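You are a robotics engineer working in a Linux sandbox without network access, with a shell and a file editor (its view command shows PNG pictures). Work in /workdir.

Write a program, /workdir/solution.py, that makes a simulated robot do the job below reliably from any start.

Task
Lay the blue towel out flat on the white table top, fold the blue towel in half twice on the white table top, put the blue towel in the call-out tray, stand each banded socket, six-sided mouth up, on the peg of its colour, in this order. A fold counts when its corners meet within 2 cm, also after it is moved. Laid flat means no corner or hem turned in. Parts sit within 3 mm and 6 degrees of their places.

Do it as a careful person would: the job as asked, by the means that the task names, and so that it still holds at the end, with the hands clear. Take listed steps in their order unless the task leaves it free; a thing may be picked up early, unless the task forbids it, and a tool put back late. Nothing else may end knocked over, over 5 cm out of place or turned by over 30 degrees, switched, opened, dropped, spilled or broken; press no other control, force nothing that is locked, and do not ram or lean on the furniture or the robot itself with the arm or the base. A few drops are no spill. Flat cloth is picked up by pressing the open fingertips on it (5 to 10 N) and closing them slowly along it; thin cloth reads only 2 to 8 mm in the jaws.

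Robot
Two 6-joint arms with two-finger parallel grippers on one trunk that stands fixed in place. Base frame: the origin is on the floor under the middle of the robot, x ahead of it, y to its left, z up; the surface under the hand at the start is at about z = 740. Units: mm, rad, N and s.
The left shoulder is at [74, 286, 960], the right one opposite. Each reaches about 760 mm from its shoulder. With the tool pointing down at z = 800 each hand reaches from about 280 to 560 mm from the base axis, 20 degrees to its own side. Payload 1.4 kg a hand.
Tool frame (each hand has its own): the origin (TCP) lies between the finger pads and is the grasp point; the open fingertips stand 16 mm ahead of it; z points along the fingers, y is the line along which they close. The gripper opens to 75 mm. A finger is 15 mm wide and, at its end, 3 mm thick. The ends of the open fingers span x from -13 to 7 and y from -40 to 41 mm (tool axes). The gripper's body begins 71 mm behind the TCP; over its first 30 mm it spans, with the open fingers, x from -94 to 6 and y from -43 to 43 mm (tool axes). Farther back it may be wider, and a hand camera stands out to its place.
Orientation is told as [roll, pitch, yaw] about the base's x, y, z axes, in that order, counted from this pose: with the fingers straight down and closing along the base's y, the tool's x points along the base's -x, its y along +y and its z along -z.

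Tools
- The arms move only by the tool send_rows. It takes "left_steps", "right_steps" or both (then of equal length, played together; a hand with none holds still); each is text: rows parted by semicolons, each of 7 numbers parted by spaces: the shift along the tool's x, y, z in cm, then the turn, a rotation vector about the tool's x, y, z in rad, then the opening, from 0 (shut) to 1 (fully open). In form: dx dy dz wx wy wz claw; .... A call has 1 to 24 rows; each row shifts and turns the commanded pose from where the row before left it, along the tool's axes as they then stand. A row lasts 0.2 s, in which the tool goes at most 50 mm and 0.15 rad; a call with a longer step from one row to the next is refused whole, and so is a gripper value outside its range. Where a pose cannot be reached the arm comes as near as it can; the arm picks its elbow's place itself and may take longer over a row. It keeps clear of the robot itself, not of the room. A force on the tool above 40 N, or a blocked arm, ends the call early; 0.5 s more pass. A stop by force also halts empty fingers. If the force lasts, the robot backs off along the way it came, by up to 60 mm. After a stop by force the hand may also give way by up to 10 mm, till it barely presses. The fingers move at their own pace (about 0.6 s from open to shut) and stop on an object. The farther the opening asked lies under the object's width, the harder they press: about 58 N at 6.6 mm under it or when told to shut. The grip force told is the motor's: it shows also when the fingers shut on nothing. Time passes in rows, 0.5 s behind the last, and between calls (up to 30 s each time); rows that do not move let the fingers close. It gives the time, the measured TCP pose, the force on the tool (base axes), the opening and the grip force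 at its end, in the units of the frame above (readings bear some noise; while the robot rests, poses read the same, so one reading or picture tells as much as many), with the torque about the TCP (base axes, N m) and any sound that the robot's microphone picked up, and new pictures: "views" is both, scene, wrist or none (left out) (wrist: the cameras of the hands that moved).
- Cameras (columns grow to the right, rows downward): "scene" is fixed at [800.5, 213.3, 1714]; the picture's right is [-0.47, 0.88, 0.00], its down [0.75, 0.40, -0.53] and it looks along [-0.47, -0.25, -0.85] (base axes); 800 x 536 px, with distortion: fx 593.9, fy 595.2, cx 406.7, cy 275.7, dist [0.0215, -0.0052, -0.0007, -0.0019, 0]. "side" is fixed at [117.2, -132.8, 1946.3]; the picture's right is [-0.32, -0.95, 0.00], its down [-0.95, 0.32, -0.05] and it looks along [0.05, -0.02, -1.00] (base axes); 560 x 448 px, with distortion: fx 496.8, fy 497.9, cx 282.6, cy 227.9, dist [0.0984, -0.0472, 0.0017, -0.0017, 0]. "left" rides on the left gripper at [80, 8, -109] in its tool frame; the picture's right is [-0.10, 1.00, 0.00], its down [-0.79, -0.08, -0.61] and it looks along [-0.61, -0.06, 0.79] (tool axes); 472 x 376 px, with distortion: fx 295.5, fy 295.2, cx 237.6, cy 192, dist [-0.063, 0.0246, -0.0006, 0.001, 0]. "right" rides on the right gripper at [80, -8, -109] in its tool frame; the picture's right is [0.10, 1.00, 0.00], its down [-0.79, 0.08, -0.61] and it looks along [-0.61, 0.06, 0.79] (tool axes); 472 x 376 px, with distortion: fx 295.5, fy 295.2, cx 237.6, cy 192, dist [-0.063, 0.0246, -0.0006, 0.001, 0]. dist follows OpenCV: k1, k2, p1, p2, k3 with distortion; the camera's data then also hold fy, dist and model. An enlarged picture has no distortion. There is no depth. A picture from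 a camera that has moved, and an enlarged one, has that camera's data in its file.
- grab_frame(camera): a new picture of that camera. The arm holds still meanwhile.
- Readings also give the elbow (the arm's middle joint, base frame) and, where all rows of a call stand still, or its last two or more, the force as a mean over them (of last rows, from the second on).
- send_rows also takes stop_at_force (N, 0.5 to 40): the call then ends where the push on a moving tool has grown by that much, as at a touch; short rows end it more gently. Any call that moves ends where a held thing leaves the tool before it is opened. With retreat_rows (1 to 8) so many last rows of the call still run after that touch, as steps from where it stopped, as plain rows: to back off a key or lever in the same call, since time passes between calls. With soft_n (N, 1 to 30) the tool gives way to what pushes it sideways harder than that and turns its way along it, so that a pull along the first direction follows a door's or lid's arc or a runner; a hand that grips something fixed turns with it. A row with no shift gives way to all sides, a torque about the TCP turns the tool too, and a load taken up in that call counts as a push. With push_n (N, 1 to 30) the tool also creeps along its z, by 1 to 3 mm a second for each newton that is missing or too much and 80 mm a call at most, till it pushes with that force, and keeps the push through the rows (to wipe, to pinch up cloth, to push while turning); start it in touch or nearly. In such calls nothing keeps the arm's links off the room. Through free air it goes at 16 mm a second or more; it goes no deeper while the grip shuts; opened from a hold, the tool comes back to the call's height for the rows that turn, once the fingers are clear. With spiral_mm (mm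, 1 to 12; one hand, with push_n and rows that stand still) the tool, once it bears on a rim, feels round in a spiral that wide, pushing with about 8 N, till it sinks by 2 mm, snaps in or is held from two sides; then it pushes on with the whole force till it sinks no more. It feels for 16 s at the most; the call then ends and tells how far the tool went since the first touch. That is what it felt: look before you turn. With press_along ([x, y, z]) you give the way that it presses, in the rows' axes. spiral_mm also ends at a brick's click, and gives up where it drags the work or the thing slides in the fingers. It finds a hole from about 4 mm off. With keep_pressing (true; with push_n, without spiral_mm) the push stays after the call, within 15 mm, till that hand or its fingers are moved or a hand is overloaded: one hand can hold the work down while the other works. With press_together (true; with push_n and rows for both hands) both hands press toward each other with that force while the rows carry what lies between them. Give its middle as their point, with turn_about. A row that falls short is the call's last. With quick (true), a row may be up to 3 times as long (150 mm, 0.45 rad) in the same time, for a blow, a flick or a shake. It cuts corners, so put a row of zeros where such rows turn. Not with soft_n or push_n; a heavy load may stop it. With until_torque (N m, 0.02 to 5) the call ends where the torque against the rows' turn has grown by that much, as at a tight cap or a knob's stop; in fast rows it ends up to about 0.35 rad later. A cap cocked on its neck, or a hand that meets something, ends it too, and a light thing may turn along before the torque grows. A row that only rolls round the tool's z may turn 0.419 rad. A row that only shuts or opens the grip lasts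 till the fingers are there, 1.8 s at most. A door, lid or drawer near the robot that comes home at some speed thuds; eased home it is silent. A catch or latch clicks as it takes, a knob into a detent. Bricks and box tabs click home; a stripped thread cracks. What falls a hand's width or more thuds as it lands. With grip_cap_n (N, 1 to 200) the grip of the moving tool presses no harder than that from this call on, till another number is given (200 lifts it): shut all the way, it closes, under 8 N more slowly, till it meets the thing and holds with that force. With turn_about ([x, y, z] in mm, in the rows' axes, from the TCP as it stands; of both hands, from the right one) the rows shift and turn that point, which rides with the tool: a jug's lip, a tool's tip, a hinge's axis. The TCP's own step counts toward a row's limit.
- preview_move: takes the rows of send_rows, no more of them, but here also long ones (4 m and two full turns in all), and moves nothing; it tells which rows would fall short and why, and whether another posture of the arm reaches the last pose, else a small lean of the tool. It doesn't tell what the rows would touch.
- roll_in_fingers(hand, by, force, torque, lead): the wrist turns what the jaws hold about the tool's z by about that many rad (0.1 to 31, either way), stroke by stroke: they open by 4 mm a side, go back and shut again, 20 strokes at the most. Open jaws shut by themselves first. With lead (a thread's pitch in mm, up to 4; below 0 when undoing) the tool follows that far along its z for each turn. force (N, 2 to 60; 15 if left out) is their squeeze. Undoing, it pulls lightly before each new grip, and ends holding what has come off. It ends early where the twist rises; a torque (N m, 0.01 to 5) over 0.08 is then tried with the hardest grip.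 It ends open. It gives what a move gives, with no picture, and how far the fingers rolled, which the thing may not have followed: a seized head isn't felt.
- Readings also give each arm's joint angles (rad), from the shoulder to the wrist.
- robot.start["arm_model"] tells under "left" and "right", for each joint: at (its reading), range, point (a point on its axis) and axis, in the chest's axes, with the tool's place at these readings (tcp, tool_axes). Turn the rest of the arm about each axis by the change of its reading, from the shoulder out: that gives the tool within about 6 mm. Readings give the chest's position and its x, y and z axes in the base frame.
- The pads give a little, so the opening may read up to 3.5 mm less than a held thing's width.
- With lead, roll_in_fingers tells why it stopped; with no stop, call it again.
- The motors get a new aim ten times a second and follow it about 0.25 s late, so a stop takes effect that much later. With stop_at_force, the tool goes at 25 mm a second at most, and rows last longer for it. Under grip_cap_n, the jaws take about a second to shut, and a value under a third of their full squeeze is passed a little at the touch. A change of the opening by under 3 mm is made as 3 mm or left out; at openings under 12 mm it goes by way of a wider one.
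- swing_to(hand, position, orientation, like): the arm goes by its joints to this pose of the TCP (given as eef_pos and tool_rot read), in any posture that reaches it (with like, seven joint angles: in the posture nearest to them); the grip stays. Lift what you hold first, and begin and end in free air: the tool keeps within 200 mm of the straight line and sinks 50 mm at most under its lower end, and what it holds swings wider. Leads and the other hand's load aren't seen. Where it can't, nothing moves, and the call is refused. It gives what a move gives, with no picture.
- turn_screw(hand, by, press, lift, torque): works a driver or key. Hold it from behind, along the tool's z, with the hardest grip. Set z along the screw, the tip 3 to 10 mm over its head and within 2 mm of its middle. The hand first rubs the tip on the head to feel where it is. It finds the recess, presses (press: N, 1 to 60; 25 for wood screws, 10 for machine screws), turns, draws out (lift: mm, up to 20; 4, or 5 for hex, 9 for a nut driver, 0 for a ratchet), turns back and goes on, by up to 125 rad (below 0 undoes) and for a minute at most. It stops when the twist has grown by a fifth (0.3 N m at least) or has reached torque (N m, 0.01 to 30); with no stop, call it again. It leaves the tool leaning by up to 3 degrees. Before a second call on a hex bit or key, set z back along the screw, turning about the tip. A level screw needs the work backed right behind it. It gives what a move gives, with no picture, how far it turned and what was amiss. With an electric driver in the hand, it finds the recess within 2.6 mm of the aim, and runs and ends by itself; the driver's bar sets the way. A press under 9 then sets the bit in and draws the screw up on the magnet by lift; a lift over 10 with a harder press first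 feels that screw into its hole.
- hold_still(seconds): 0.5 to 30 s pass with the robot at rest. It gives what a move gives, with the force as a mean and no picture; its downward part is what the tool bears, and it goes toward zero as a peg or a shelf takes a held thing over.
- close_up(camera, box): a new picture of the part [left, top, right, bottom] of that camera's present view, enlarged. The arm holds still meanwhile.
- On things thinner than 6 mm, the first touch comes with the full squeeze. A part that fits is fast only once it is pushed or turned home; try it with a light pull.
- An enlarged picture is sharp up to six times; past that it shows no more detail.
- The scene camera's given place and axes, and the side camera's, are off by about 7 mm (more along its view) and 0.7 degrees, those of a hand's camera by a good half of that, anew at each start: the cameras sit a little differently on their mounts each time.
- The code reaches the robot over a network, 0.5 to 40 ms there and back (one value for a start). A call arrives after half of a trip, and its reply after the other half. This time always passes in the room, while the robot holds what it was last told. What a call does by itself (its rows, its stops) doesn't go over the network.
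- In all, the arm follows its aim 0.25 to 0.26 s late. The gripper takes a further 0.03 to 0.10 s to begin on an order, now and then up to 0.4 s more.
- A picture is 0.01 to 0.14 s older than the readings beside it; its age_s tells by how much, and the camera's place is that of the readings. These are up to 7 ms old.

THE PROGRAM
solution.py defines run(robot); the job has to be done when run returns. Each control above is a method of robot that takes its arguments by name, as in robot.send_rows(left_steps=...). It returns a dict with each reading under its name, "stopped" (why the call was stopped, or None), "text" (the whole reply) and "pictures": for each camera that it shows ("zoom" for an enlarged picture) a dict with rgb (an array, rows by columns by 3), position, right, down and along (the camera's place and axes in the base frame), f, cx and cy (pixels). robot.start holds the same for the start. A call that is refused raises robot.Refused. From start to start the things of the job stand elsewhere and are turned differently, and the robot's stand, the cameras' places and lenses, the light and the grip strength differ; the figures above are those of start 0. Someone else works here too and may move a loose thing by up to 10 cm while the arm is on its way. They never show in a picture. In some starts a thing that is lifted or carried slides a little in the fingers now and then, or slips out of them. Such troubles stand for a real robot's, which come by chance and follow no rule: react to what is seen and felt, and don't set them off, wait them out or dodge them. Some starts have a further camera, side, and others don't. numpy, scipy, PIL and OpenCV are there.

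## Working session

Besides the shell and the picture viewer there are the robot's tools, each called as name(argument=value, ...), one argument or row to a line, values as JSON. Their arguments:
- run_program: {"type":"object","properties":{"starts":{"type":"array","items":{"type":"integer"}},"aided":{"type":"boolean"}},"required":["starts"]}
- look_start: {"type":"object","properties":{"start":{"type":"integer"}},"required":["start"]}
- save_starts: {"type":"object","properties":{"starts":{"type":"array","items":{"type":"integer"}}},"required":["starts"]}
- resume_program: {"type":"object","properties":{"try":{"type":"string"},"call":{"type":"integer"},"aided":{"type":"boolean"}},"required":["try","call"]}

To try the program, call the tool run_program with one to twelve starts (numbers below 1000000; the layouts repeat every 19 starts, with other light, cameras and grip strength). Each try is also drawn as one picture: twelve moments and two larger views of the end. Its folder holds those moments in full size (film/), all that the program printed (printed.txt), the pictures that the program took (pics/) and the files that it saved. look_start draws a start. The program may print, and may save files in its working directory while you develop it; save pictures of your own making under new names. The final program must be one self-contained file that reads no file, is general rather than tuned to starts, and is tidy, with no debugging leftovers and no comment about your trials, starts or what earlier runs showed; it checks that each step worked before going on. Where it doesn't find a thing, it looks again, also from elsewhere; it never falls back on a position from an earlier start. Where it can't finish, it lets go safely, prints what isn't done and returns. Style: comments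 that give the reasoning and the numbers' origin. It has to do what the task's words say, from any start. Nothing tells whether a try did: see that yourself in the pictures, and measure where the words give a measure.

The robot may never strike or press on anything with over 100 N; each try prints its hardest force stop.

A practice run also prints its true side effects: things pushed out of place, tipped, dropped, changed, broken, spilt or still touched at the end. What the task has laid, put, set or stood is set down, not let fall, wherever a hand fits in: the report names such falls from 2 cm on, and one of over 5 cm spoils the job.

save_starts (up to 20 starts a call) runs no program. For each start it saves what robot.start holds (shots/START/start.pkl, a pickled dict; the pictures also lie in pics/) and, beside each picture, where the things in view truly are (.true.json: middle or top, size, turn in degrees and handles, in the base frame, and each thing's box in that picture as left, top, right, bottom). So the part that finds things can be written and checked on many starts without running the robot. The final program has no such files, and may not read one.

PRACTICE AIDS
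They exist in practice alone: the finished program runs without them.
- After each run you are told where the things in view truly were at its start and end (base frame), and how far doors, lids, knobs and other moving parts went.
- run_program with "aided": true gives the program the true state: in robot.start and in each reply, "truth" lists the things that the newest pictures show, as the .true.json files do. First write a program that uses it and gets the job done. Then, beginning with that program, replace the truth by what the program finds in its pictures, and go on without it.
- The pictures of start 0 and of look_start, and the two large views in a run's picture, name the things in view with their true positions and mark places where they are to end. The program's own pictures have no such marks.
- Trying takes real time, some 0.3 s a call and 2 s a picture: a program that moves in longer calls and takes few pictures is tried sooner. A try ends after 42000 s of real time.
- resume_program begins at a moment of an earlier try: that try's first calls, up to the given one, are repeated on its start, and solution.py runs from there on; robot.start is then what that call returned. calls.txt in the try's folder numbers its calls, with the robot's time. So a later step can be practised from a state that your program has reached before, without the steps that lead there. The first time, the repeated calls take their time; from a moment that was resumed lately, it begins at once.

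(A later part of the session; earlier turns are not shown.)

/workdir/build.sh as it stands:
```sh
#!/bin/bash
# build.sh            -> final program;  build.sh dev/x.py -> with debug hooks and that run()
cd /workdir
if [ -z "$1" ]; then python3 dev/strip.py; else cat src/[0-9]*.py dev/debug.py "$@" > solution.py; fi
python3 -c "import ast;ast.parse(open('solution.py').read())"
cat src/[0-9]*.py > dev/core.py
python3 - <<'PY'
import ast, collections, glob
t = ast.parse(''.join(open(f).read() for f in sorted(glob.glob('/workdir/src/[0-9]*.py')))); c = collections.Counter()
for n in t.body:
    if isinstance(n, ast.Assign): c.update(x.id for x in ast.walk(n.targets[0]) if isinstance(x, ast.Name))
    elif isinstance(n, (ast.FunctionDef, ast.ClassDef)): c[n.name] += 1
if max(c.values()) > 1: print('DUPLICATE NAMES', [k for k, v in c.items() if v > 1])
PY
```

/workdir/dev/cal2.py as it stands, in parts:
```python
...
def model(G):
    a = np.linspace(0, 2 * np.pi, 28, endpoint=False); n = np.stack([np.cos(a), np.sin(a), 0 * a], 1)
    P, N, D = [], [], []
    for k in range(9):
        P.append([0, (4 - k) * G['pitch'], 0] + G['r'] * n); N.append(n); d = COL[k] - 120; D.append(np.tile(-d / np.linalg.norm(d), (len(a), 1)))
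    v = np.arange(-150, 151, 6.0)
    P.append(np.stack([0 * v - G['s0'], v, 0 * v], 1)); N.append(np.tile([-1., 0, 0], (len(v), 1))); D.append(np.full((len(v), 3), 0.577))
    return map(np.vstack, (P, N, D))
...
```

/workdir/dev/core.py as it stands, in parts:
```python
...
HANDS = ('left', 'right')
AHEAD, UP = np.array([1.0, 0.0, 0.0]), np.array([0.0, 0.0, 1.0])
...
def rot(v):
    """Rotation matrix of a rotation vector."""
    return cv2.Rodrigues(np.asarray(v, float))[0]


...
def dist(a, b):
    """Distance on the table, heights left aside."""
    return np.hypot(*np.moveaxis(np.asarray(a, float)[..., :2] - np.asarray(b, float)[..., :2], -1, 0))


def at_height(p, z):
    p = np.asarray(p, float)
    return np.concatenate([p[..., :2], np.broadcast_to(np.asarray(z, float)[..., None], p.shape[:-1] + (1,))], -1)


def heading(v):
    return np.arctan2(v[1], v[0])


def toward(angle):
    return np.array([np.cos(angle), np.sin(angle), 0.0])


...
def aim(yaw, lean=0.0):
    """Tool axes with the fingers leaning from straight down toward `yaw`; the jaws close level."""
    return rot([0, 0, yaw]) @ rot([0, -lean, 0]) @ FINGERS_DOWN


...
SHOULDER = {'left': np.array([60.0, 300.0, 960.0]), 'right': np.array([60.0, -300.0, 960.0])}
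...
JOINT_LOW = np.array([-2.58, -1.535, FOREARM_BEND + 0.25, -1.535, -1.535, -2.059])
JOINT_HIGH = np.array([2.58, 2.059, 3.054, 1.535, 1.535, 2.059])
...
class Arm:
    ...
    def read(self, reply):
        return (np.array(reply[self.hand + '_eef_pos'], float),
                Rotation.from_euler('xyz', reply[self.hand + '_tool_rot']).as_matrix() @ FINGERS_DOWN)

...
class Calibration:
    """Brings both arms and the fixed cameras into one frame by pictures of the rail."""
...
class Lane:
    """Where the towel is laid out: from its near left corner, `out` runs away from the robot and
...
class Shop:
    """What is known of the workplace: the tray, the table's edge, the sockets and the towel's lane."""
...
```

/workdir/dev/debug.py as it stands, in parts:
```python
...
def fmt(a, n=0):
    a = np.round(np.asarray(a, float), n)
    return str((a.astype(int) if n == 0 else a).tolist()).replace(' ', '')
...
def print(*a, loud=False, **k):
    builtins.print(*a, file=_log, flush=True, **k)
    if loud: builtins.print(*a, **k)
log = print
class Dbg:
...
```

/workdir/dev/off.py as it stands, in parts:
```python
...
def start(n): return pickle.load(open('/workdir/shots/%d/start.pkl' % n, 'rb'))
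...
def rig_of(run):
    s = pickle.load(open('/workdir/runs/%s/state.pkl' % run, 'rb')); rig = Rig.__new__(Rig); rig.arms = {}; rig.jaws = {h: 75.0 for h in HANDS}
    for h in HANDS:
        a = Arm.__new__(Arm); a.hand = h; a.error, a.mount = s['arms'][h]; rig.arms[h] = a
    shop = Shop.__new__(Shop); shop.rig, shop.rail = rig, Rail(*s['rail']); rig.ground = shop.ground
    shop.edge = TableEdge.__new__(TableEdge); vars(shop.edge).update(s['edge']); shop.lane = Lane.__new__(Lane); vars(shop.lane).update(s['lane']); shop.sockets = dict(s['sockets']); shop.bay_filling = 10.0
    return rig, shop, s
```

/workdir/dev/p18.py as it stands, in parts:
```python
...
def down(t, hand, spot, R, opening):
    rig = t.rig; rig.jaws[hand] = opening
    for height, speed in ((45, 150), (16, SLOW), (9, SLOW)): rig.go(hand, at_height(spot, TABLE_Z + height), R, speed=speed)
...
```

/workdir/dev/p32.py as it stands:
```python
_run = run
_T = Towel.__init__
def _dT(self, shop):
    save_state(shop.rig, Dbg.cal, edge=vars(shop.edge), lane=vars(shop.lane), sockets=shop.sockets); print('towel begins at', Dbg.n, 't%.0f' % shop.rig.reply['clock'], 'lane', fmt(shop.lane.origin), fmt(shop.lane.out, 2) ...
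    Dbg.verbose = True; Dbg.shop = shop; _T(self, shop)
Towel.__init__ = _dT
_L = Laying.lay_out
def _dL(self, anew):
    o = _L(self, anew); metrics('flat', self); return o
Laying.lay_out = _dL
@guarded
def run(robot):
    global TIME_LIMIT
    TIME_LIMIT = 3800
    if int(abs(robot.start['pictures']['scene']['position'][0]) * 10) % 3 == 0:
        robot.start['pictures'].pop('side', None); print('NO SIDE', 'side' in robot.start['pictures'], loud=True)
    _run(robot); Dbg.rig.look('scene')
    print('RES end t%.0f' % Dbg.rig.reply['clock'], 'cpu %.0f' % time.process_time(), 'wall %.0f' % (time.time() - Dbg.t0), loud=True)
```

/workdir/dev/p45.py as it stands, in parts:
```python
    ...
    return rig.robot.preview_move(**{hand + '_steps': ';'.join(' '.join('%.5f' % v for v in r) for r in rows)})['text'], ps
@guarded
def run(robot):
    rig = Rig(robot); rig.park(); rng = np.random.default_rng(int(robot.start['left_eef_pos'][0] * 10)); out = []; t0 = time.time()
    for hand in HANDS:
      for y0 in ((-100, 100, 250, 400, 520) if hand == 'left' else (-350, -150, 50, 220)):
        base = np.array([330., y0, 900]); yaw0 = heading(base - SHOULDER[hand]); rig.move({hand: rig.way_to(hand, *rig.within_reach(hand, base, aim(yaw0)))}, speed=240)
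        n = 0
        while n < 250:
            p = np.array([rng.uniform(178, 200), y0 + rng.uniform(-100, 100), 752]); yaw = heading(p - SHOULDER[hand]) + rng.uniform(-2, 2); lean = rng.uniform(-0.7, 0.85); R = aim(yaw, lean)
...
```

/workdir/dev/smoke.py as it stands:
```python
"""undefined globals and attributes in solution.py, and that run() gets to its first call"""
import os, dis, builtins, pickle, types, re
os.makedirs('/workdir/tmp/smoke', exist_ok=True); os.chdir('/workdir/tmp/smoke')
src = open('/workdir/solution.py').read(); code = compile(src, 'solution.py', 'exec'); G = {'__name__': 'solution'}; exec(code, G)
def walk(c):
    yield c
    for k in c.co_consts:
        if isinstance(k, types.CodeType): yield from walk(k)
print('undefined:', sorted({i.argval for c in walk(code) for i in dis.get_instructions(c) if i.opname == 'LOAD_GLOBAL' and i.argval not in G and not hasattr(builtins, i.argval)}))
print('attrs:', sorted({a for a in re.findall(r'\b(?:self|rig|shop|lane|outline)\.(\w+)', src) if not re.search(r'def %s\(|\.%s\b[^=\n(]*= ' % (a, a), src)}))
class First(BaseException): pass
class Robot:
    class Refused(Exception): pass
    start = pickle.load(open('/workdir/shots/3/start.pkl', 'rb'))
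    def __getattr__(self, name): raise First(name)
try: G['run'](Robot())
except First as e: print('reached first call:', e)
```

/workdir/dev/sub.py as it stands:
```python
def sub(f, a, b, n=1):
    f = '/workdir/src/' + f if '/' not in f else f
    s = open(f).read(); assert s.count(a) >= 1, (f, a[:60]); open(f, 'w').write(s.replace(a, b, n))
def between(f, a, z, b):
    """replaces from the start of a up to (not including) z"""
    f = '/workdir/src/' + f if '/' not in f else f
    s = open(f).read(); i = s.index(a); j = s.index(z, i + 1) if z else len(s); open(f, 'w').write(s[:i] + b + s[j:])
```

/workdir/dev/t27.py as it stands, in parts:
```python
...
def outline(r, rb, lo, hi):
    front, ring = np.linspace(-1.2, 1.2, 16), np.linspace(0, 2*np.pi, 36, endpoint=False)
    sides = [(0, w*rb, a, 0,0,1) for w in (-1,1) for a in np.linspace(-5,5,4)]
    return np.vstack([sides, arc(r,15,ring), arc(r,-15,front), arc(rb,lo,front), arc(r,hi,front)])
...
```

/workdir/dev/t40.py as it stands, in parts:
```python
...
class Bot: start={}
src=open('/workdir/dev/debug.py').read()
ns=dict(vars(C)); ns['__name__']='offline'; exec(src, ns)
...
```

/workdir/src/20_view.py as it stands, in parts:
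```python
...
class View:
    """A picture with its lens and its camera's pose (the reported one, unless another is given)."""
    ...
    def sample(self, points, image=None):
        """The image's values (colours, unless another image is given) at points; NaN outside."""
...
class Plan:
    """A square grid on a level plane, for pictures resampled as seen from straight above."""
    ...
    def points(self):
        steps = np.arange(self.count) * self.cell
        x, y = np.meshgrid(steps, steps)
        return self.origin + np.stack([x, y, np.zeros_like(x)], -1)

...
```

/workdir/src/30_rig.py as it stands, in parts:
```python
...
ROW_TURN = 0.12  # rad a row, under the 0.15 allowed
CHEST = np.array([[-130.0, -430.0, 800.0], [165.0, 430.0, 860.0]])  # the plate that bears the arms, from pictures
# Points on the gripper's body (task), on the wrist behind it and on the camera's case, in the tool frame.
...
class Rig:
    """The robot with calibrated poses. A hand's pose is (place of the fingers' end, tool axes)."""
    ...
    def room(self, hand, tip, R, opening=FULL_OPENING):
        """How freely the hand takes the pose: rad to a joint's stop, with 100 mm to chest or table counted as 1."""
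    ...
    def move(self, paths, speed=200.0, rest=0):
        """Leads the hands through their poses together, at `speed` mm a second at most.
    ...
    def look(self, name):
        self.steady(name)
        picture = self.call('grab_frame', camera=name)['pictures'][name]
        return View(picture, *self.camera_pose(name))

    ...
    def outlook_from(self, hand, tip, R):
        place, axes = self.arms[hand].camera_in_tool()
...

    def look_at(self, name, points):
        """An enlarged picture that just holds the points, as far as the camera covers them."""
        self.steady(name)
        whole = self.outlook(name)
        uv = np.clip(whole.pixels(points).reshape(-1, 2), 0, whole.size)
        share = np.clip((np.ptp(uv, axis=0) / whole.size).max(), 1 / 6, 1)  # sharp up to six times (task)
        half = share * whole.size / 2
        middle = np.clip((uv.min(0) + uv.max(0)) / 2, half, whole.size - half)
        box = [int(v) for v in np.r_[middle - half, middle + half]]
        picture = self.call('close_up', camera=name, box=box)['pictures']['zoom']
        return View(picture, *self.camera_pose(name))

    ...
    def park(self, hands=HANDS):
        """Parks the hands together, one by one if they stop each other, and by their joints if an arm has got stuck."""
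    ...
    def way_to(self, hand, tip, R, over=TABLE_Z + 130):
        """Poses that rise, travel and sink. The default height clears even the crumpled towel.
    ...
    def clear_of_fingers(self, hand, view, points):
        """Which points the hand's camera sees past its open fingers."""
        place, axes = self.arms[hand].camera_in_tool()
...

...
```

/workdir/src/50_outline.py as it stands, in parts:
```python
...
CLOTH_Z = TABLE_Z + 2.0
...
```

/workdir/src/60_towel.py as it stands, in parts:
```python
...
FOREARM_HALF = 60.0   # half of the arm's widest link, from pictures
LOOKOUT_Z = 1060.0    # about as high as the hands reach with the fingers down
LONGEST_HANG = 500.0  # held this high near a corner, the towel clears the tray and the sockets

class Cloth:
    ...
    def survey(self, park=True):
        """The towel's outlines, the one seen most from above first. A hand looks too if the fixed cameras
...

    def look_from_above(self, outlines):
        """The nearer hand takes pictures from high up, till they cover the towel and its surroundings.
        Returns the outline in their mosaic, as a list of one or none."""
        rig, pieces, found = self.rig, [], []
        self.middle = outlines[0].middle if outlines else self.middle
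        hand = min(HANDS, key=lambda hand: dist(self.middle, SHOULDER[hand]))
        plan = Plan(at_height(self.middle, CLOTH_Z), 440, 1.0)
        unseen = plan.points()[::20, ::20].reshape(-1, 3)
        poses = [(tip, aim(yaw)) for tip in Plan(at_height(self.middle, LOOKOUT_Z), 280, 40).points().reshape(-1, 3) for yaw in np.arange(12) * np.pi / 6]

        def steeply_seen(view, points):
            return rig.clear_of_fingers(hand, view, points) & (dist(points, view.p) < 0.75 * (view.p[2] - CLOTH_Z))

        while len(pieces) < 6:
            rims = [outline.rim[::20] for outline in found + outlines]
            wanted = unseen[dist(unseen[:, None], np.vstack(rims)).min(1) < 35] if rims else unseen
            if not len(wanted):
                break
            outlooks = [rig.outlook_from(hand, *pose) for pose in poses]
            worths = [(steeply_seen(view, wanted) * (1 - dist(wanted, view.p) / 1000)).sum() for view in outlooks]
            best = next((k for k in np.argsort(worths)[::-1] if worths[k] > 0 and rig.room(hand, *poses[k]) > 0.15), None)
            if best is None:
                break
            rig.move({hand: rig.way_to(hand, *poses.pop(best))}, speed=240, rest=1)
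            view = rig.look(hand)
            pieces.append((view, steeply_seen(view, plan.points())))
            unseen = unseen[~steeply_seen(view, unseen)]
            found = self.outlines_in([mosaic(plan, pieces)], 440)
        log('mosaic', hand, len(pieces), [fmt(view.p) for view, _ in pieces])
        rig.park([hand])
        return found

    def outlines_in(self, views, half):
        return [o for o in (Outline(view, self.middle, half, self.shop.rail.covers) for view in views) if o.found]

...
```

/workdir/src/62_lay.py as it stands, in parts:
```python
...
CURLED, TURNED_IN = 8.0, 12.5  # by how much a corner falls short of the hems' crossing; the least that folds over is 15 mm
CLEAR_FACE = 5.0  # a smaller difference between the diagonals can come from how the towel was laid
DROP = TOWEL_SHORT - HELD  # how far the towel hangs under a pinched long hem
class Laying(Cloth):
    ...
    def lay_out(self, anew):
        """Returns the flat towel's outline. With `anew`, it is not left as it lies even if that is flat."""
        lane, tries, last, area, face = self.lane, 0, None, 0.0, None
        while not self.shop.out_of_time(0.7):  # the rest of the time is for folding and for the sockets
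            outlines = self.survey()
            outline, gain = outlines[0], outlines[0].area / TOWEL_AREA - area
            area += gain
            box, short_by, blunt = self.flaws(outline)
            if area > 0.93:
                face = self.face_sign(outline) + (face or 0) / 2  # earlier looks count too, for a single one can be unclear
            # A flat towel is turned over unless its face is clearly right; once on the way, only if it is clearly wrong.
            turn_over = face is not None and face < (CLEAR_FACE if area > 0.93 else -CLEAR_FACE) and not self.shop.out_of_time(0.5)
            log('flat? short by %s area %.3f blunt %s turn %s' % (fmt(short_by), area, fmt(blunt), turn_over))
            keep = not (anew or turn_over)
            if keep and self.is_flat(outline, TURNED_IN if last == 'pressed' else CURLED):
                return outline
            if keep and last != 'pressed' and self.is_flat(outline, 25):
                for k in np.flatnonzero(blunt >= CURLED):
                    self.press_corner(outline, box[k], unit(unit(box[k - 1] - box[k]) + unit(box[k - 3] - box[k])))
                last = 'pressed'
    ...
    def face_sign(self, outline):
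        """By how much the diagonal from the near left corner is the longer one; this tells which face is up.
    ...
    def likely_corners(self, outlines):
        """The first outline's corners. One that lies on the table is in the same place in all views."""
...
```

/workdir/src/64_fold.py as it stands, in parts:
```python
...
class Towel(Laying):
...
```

```bash
cd /workdir/dev; python3 - <<'EOF'
from sub import *
sub('62_lay.py', "            if area > 0.93:\n                face = self.face_sign(outline) + (face or 0) / 2  # earlier looks count too, for a single one can be unclear\n",
 "            if area > NEARLY_FLAT:\n                face = self.face_sign(outline) + (face or 0) / 2  # earlier looks count too, for a single one can be unclear\n")
sub('62_lay.py', "(CLEAR_FACE if area > 0.93 else", "(CLEAR_FACE if area > NEARLY_FLAT else")
sub('62_lay.py', "CLEAR_FACE = 5.0 ", "NEARLY_FLAT = 0.955  # share of the area; with less of it open, a corner that is turned in falsifies the diagonals\nCLEAR_FACE = 5.0 ")
s = open('/workdir/dev/debug.py').read()
s += '''
_mosaic = mosaic
def mosaic(plan, pieces):
    v = _mosaic(plan, pieces); cv2.imwrite('m%04d.jpg' % Dbg.n, np.nan_to_num(v.rgb)[..., ::-1].astype(np.uint8)); return v
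'''
open('/workdir/dev/debug.py', 'w').write(s)
open('/workdir/dev/p45.py', 'w').write('''@guarded
def run(robot):
    robot.start['pictures'].pop('side', None)
    rig = Rig(robot); calibration = Calibration(rig); calibration.run(); shop = Shop(rig, calibration)
    shop.lane = Lane(shop.rail, shop.edge, []); t = Towel(shop); Dbg.verbose = True
    t0, c0 = rig.reply['clock'], time.process_time(); o = t.survey()
    print('RES', len(o), [int(x.area) for x in o], 'took %.0f s cpu %.0f' % (rig.reply['clock'] - t0, time.process_time() - c0), [(fmt(c.point), round(c.trust, 2)) for c in t.likely_corners(o)], loud=True)
''')
EOF
cd ..; ./build.sh dev/p45.py; cd dev; python3 smoke.py
```

```text
undefined: []
attrs: ['BLURS', 'FIXED_SPREAD', 'SLACK', 'USUAL']
reached first call: send_rows
```

run_program(
  starts=[42,47],
  aided=true,
)

```text
start 42: the program ran to its end; ended at 78 s after 41 calls; force stops 0; side effects: none; picture: runs/128_start42/film.png
truly, at the start (base frame, mm): blue towel middle [380.0, 97.0, 768.0], its own corners [[454.0, 202.0, 741.0], [396.0, 142.0, 741.0], [325.0, -29.0, 741.0], [334.0, 147.0, 741.0]], 18% lying open; white table top top [500.0, -170.0, 740.0], turned 90.0 degrees; call-out tray top [479.0, 380.0, 744.0], turned -90.0 degrees; red banded socket middle [276.0, 334.0, 755.0], turned 119.0 degrees; blue banded socket middle [195.0, 447.0, 755.0], turned -139.0 degrees; green banded socket middle [250.0, 545.0, 755.0], turned 67.0 degrees; yellow banded socket middle [189.0, 522.0, 755.0], turned -25.0 degrees; purple banded socket middle [280.0, 279.0, 755.0], turned -138.0 degrees; orange banded socket middle [253.0, 83.0, 755.0], turned 83.0 degrees; white banded socket middle [270.0, 443.0, 755.0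], turned 101.0 degrees; black banded socket middle [212.0, 318.0, 755.0], turned -84.0 degrees; pink banded socket middle [200.0, 257.0, 755.0], turned -56.0 degrees; call-out tray middle [445.0, 380.0, 754.0], turned -90.0 degrees
truly, at the end (base frame, mm): blue towel middle [380.0, 97.0, 768.0], its own corners [[454.0, 202.0, 741.0], [396.0, 142.0, 741.0], [325.0, -29.0, 741.0], [334.0, 147.0, 741.0]], 18% lying open; white table top top [500.0, -170.0, 740.0], turned 90.0 degrees; call-out tray top [479.0, 380.0, 744.0], turned -90.0 degrees; red banded socket middle [276.0, 334.0, 755.0], turned 119.0 degrees; blue banded socket middle [195.0, 447.0, 755.0], turned -139.0 degrees; green banded socket middle [250.0, 545.0, 755.0], turned 67.0 degrees; yellow banded socket middle [189.0, 522.0, 755.0], turned -25.0 degrees; purple banded socket middle [280.0, 279.0, 755.0], turned -138.0 degrees; orange banded socket middle [253.0, 83.0, 755.0], turned 83.0 degrees; white banded socket middle [270.0, 443.0, 755.0], turned 101.0 degrees; black banded socket middle [212.0, 318.0, 755.0], turned -84.0 degrees; pink banded socket middle [200.0, 257.0, 755.0], turned -56.0 degrees
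RES 1 [25726] took 0 s cpu 1 [('[323,-27,742]', np.float64(0.12)), ('[355,237,742]', np.float64(0.78)), ('[403,237,742]', np.float64(0.12)), ('[469,198,742]', np.float64(0.36)), ('[460,160,742]', np.float64(0.04)), ('[431,53,742]', np.float64(0.14)), ('[356,-31,742]', np.float64(0.45))]

start 47: the program ran to its end; ended at 88 s after 49 calls; force stops 0; side effects: none; picture: runs/128_start47/film.png
truly, at the start (base frame, mm): blue towel middle [375.0, -292.0, 770.0], its own corners [[497.0, -221.0, 746.0], [415.0, -276.0, 741.0], [281.0, -332.0, 741.0], [333.0, -221.0, 741.0]], 18% lying open; white table top top [304.0, -474.0, 740.0], turned 45.0 degrees; call-out tray top [678.0, -70.0, 744.0], turned -135.0 degrees; red banded socket middle [432.0, 4.0, 755.0], turned 54.0 degrees; blue banded socket middle [461.0, 91.0, 755.0], turned 104.0 degrees; green banded socket middle [539.0, 146.0, 755.0], turned 156.0 degrees; yellow banded socket middle [312.0, -94.0, 755.0], turned 121.0 degrees; purple banded socket middle [425.0, 56.0, 755.0], turned -127.0 degrees; orange banded socket middle [572.0, 200.0, 755.0], turned -135.0 degrees; white banded socket middle [496.0, 60.0, 755.0], turned -154.0 degrees; black banded socket middle [359.0, -9.0, 755.0], turned 46.0 degrees; pink banded socket middle [478.0, 146.0, 755.0], turned -133.0 degrees
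truly, at the end (base frame, mm): blue towel middle [375.0, -292.0, 770.0], its own corners [[497.0, -221.0, 746.0], [415.0, -276.0, 741.0], [281.0, -332.0, 741.0], [333.0, -221.0, 741.0]], 18% lying open; white table top top [304.0, -474.0, 740.0], turned 45.0 degrees; call-out tray top [678.0, -70.0, 744.0], turned -135.0 degrees; red banded socket middle [432.0, 4.0, 755.0], turned 54.0 degrees; blue banded socket middle [461.0, 91.0, 755.0], turned 104.0 degrees; green banded socket middle [539.0, 146.0, 755.0], turned 156.0 degrees; yellow banded socket middle [312.0, -94.0, 755.0], turned 121.0 degrees; purple banded socket middle [425.0, 56.0, 755.0], turned -127.0 degrees; orange banded socket middle [572.0, 200.0, 755.0], turned -135.0 degrees; white banded socket middle [496.0, 60.0, 755.0], turned -154.0 degrees; black banded socket middle [359.0, -9.0, 755.0], turned 46.0 degrees; pink banded socket middle [478.0, 146.0, 755.0], turned -133.0 degrees; folded orange t-shirt middle [-190.0, -785.0, 769.0], turned -134.0 degrees; folded orange t-shirt middle [-174.0, -793.0, 749.0], turned -136.0 degrees
RES 1 [24100] took 0 s cpu 1 [('[302,-366,742]', np.float64(0.1)), ('[237,-238,742]', np.float64(0.3)), ('[331,-221,742]', np.float64(0.67)), ('[487,-222,742]', np.float64(0.04)), ('[469,-290,742]', np.float64(0.11)), ('[371,-367,742]', np.float64(0.15))]
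```

```bash
cd /workdir/dev; grep mosaic ../runs/128_start42/log.txt; python3 - <<'EOF'
from off import *
rig, shop, s = rig_of('126_start42')
for z in (940, 980, 1020, 1060, 1120, 1200):
    print(z, [(lean, [r for r in range(120, 620, 40) if rig.room('right', at_height(SHOULDER['right'] + r * toward(0.2), z), aim(0.2, lean)) > 0.1][::1]) for lean in (0, 0.2, 0.4, 0.6)].__repr__().replace(' ', ''))
print(JOINT_LOW, JOINT_HIGH)
EOF
```

```text
mosaic left 0 []
940 [(0,[120,160,200,240,280,320,360]),(0.2,[200,240,280,320,360,400,440]),(0.4,[240,280,320,360,400,440,480,520]),(0.6,[240,280,320,360,400,440,480,520,560])]
980 [(0,[200,240,280]),(0.2,[120,160,200,240,280,320,360,400]),(0.4,[240,280,320,360,400,440,480]),(0.6,[240,280,320,360,400,440,480,520,560])]
1020 [(0,[]),(0.2,[200,240,280,320,360]),(0.4,[160,200,240,280,320,360,400,440,480]),(0.6,[120,160,200,240,280,320,360,400,440,480,520])]
1060 [(0,[]),(0.2,[]),(0.4,[200,240,280,320,360,400]),(0.6,[160,200,240,280,320,360,400,440,480])]
1120 [(0,[]),(0.2,[]),(0.4,[]),(0.6,[240,280,320,360,400,440])]
1200 [(0,[]),(0.2,[]),(0.4,[]),(0.6,[])]
[-2.6 -1.5  0.5 -1.5 -1.5 -2.1] [2.6 2.1 3.1 1.5 1.5 2.1]
```

```bash
cd /workdir/dev; python3 - <<'EOF'
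from sub import *
between('60_towel.py', "    def look_from_above(", "    def outlines_in(", '''    def look_from_above(self, outlines):
        """The nearer hand takes pictures from high up, till they cover the towel and its surroundings.
        Returns the outline in their mosaic, as a list of one or none."""
        def steeply_seen(view, points):
            return rig.clear_of_fingers(hand, view, points) & (dist(points, view.p) < 0.8 * (view.p[2] - CLOTH_Z))

        rig, pieces, found = self.rig, [], []
        self.middle = outlines[0].middle if outlines else self.middle
        hand = min(HANDS, key=lambda hand: dist(self.middle, SHOULDER[hand]))
        plan = Plan(at_height(self.middle, CLOTH_Z), 440, 1.0)
        spots, poses = plan.points()[::20, ::20].reshape(-1, 3), rig.lookouts(hand, self.middle)
        worths = np.array([steeply_seen(view, spots) * (1 - dist(spots, view.p) / 1000) for view in (rig.outlook_from(hand, *pose) for pose in poses)])
        while len(pieces) < 6:
            rims = [outline.rim[::20] for outline in found + outlines]
            gains = worths @ (dist(spots[:, None], np.vstack(rims)).min(1) < 35 if rims else np.ones(len(spots)))
            if gains.max() < 2:
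                break
            rig.move({hand: rig.way_to(hand, *poses[gains.argmax()])}, speed=240, rest=1)
            view = rig.look(hand)
            worths[gains.argmax()] = worths[:, steeply_seen(view, spots)] = 0
            pieces.append((view, steeply_seen(view, plan.points())))
            found = self.outlines_in([mosaic(plan, pieces)], 440)
        log('mosaic', hand, len(poses), [fmt(view.p) for view, _ in pieces])
        rig.park([hand])
        return found

''')
sub('60_towel.py', "LOOKOUT_Z = 1060.0    # about as high as the hands reach with the fingers down\n", "")
sub('30_rig.py', "    def look_at(self, name, points):", '''    def lookouts(self, hand, place):
        """Poses on the side of a place, as high as the hand reaches with its fingers nearly down."""
        bearings = np.clip(heading(place - SHOULDER[hand]), -1.3, 1.3) + np.arange(-1.2, 1.21, 0.2)
        poses = [(at_height(SHOULDER[hand] + reach * toward(bearing), z), rot(np.cross(toward(bearing), UP) * lean) @ aim(bearing + roll))
                 for bearing, roll, (reach, z, lean) in product(bearings, np.arange(-1.8, 1.81, 0.45), LOOKOUTS)]
        return [pose for pose in poses if self.room(hand, *pose) > 0.08]

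    def look_at(self, name, points):''')
sub('30_rig.py', "CHEST = np.array(", "# Distance from the shoulder, height and outward lean at the top of the hands' reach, from the arm's model.\nLOOKOUTS = (230, 970, 0.0), (340, 940, 0.0), (260, 1060, 0.4), (380, 1060, 0.4), (480, 1010, 0.4)\nCHEST = np.array(")
EOF
cd ..; ./build.sh dev/p45.py; cd dev; python3 - <<'EOF'
from off import *
import time
for run, mids in (('126_start42', [(350, -216), (479, 380), (380, 97)]), ('126_start47', [(320, -400), (678, -70)]), ('126_start54', [(350, -356), (479, 80)])):
    rig, shop, s = rig_of(run); st = start(int(run.split('start')[1]) % 19); rig.lenses = {n: View(p) for n, p in st['pictures'].items()}
    for m in mids:
        t0 = time.time(); mid = at_height(m, 742); hand = min(HANDS, key=lambda h: dist(mid, SHOULDER[h])); poses = rig.lookouts(hand, mid)
        half = (185, 255) if m[1] < -150 else (110, 145)
        spots = Plan(mid, 440, 20).points().reshape(-1, 3); want = (np.abs(spots - mid)[:, :2] < half).all(1)
        W = np.array([rig.clear_of_fingers(hand, v, spots) * (dist(spots, v.p) < 0.8 * (v.p[2] - 742)) * (1 - dist(spots, v.p) / 1000) for v in (rig.outlook_from(hand, *p) for p in poses)])
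        o = []
        while len(o) < 6:
            g = W @ want
            if g.max() < 2: break
            k = g.argmax(); seen = W[k] > 0; o.append('%s:%d' % (fmt(poses[k][0]), (seen & want).sum())); want = want & ~seen
        print(run, m, hand, len(poses), o, 'left', want.sum(), '%.1f s' % (time.time() - t0))
EOF
```

```text
126_start42 (350, -216) right 549 ['[310,-228,1060]:285', '[307,-381,1060]:153', '[324,-86,940]:33', '[521,-166,1010]:3'] left 1 0.4 s
126_start42 (479, 380) left 585 ['[412,444,1060]:153', '[432,220,1060]:12'] left 0 0.4 s
126_start42 (380, 97) left 486 ['[415,164,1060]:153', '[347,118,940]:12'] left 0 0.5 s
126_start47 (320, -400) right 585 ['[247,-480,1060]:288', '[290,-292,970]:142', '[276,-613,1060]:35', '[440,-288,1060]:8'] left 2 0.4 s
126_start47 (678, -70) right 522 ['[534,-225,1010]:96', '[510,-133,1010]:41'] left 28 0.4 s
126_start54 (350, -356) right 585 ['[300,-399,1060]:263', '[299,-542,940]:110', '[314,-246,1060]:98', '[459,-567,1010]:3'] left 1 0.4 s
126_start54 (479, 80) left 513 ['[425,194,1060]:160', '[521,166,1010]:5'] left 0 0.4 s
```

```bash
cd /workdir/dev; python3 - <<'EOF'
from sub import *
sub('60_towel.py', "        rig.park([hand])\n        return found\n", "        rig.park([hand])\n        return [o for o in found if np.isfinite([o.view.sample(o.rim + 6 * toward(k * np.pi / 2)) for k in range(4)]).all()]\n")
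sub('60_towel.py', "Returns the outline in their mosaic, as a list of one or none.", "Returns the outline in their mosaic as a list of one, or of none if that does not show it all.")
EOF
cd ..; ./build.sh dev/p45.py; cd dev; python3 smoke.py
```

```text
undefined: []
attrs: ['BLURS', 'FIXED_SPREAD', 'SLACK', 'USUAL']
reached first call: send_rows
```

run_program(
  starts=[42],
  aided=true,
)

```text
start 42: the program ran to its end; ended at 98 s after 49 calls; force stops 0; side effects: none; picture: runs/129_start42/film.png
truly, at the start (base frame, mm): blue towel middle [380.0, 97.0, 768.0], its own corners [[454.0, 202.0, 741.0], [396.0, 142.0, 741.0], [325.0, -29.0, 741.0], [334.0, 147.0, 741.0]], 18% lying open; white table top top [500.0, -170.0, 740.0], turned 90.0 degrees; call-out tray top [479.0, 380.0, 744.0], turned -90.0 degrees; red banded socket middle [276.0, 334.0, 755.0], turned 119.0 degrees; blue banded socket middle [195.0, 447.0, 755.0], turned -139.0 degrees; green banded socket middle [250.0, 545.0, 755.0], turned 67.0 degrees; yellow banded socket middle [189.0, 522.0, 755.0], turned -25.0 degrees; purple banded socket middle [280.0, 279.0, 755.0], turned -138.0 degrees; orange banded socket middle [253.0, 83.0, 755.0], turned 83.0 degrees; white banded socket middle [270.0, 443.0, 755.0], turned 101.0 degrees; black banded socket middle [212.0, 318.0, 755.0], turned -84.0 degrees; pink banded socket middle [200.0, 257.0, 755.0], turned -56.0 degrees; call-out tray middle [445.0, 380.0, 754.0], turned -90.0 degrees
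truly, at the end (base frame, mm): blue towel middle [380.0, 97.0, 768.0], its own corners [[454.0, 202.0, 741.0], [396.0, 142.0, 741.0], [325.0, -29.0, 741.0], [334.0, 147.0, 741.0]], 18% lying open; white table top top [500.0, -170.0, 740.0], turned 90.0 degrees; call-out tray top [479.0, 380.0, 744.0], turned -90.0 degrees; red banded socket middle [276.0, 334.0, 755.0], turned 119.0 degrees; blue banded socket middle [195.0, 447.0, 755.0], turned -139.0 degrees; green banded socket middle [250.0, 545.0, 755.0], turned 67.0 degrees; yellow banded socket middle [189.0, 522.0, 755.0], turned -25.0 degrees; purple banded socket middle [280.0, 279.0, 755.0], turned -138.0 degrees; orange banded socket middle [253.0, 83.0, 755.0], turned 83.0 degrees; white banded socket middle [270.0, 443.0, 755.0], turned 101.0 degrees; black banded socket middle [212.0, 318.0, 755.0], turned -84.0 degrees; pink banded socket middle [200.0, 257.0, 755.0], turned -56.0 degrees
RES 2 [22592, 25737] took 21 s cpu 1 [('[335,-29,742]', np.float64(0.0)), ('[315,-23,742]', np.float64(0.18)), ('[345,145,742]', np.float64(0.38)), ('[382,172,742]', np.float64(0.06)), ('[462,199,742]', np.float64(0.3)), ('[443,54,742]', np.float64(0.1)), ('[419,20,742]', np.float64(0.04))]
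```

```bash
cd /workdir; f=$(ls runs/129_start42/m*.jpg | tail -1); grep mosaic runs/129_start42/log.txt; python3 -c "
import cv2,sys; im=cv2.imread('$f'); cv2.imwrite('tmp/a.png', im[140:740,140:740])"; echo ok
```

```text
mosaic left 495 ['[284,175,1065]', '[421,258,1181]']
ok
```

View /workdir/tmp/a.png

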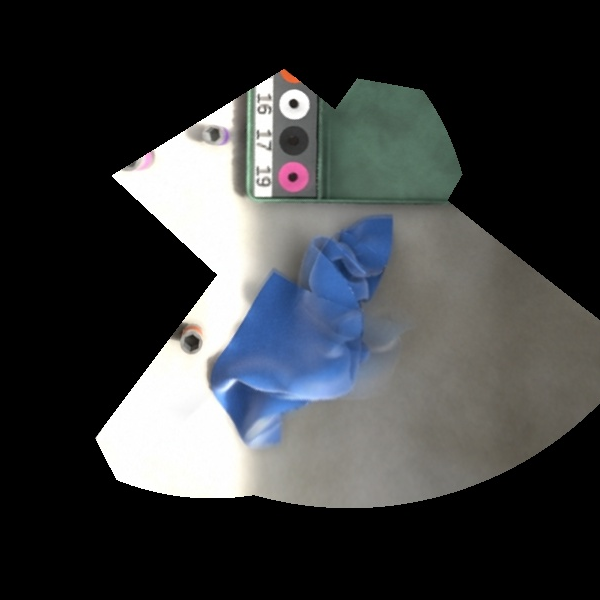

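```bash
cd /workdir; python3 - <<'EOF'
import json, glob
xs = [round(json.load(open(sorted(glob.glob('runs/126_start%d/pics/*scene*.json' % s))[0]))['position'][0], 1) for s in (40, 42, 47)]
print(xs)
s = open('dev/p32.py').read()
s = s.replace("int(abs(robot.start['pictures']['scene']['position'][0]) * 10) % 3 == 0", "round(float(robot.start['pictures']['scene']['position'][0]), 1) in %s" % xs).replace("TIME_LIMIT = 3800", "TIME_LIMIT = 3600")
open('dev/p32.py', 'w').write(s)
EOF
./build.sh dev/p32.py; cd dev; python3 smoke.py
```

```text
[833.1, 693.9, 1014.3]
undefined: []
attrs: ['BLURS', 'FIXED_SPREAD', 'SLACK', 'USUAL']
reached first call: send_rows
```

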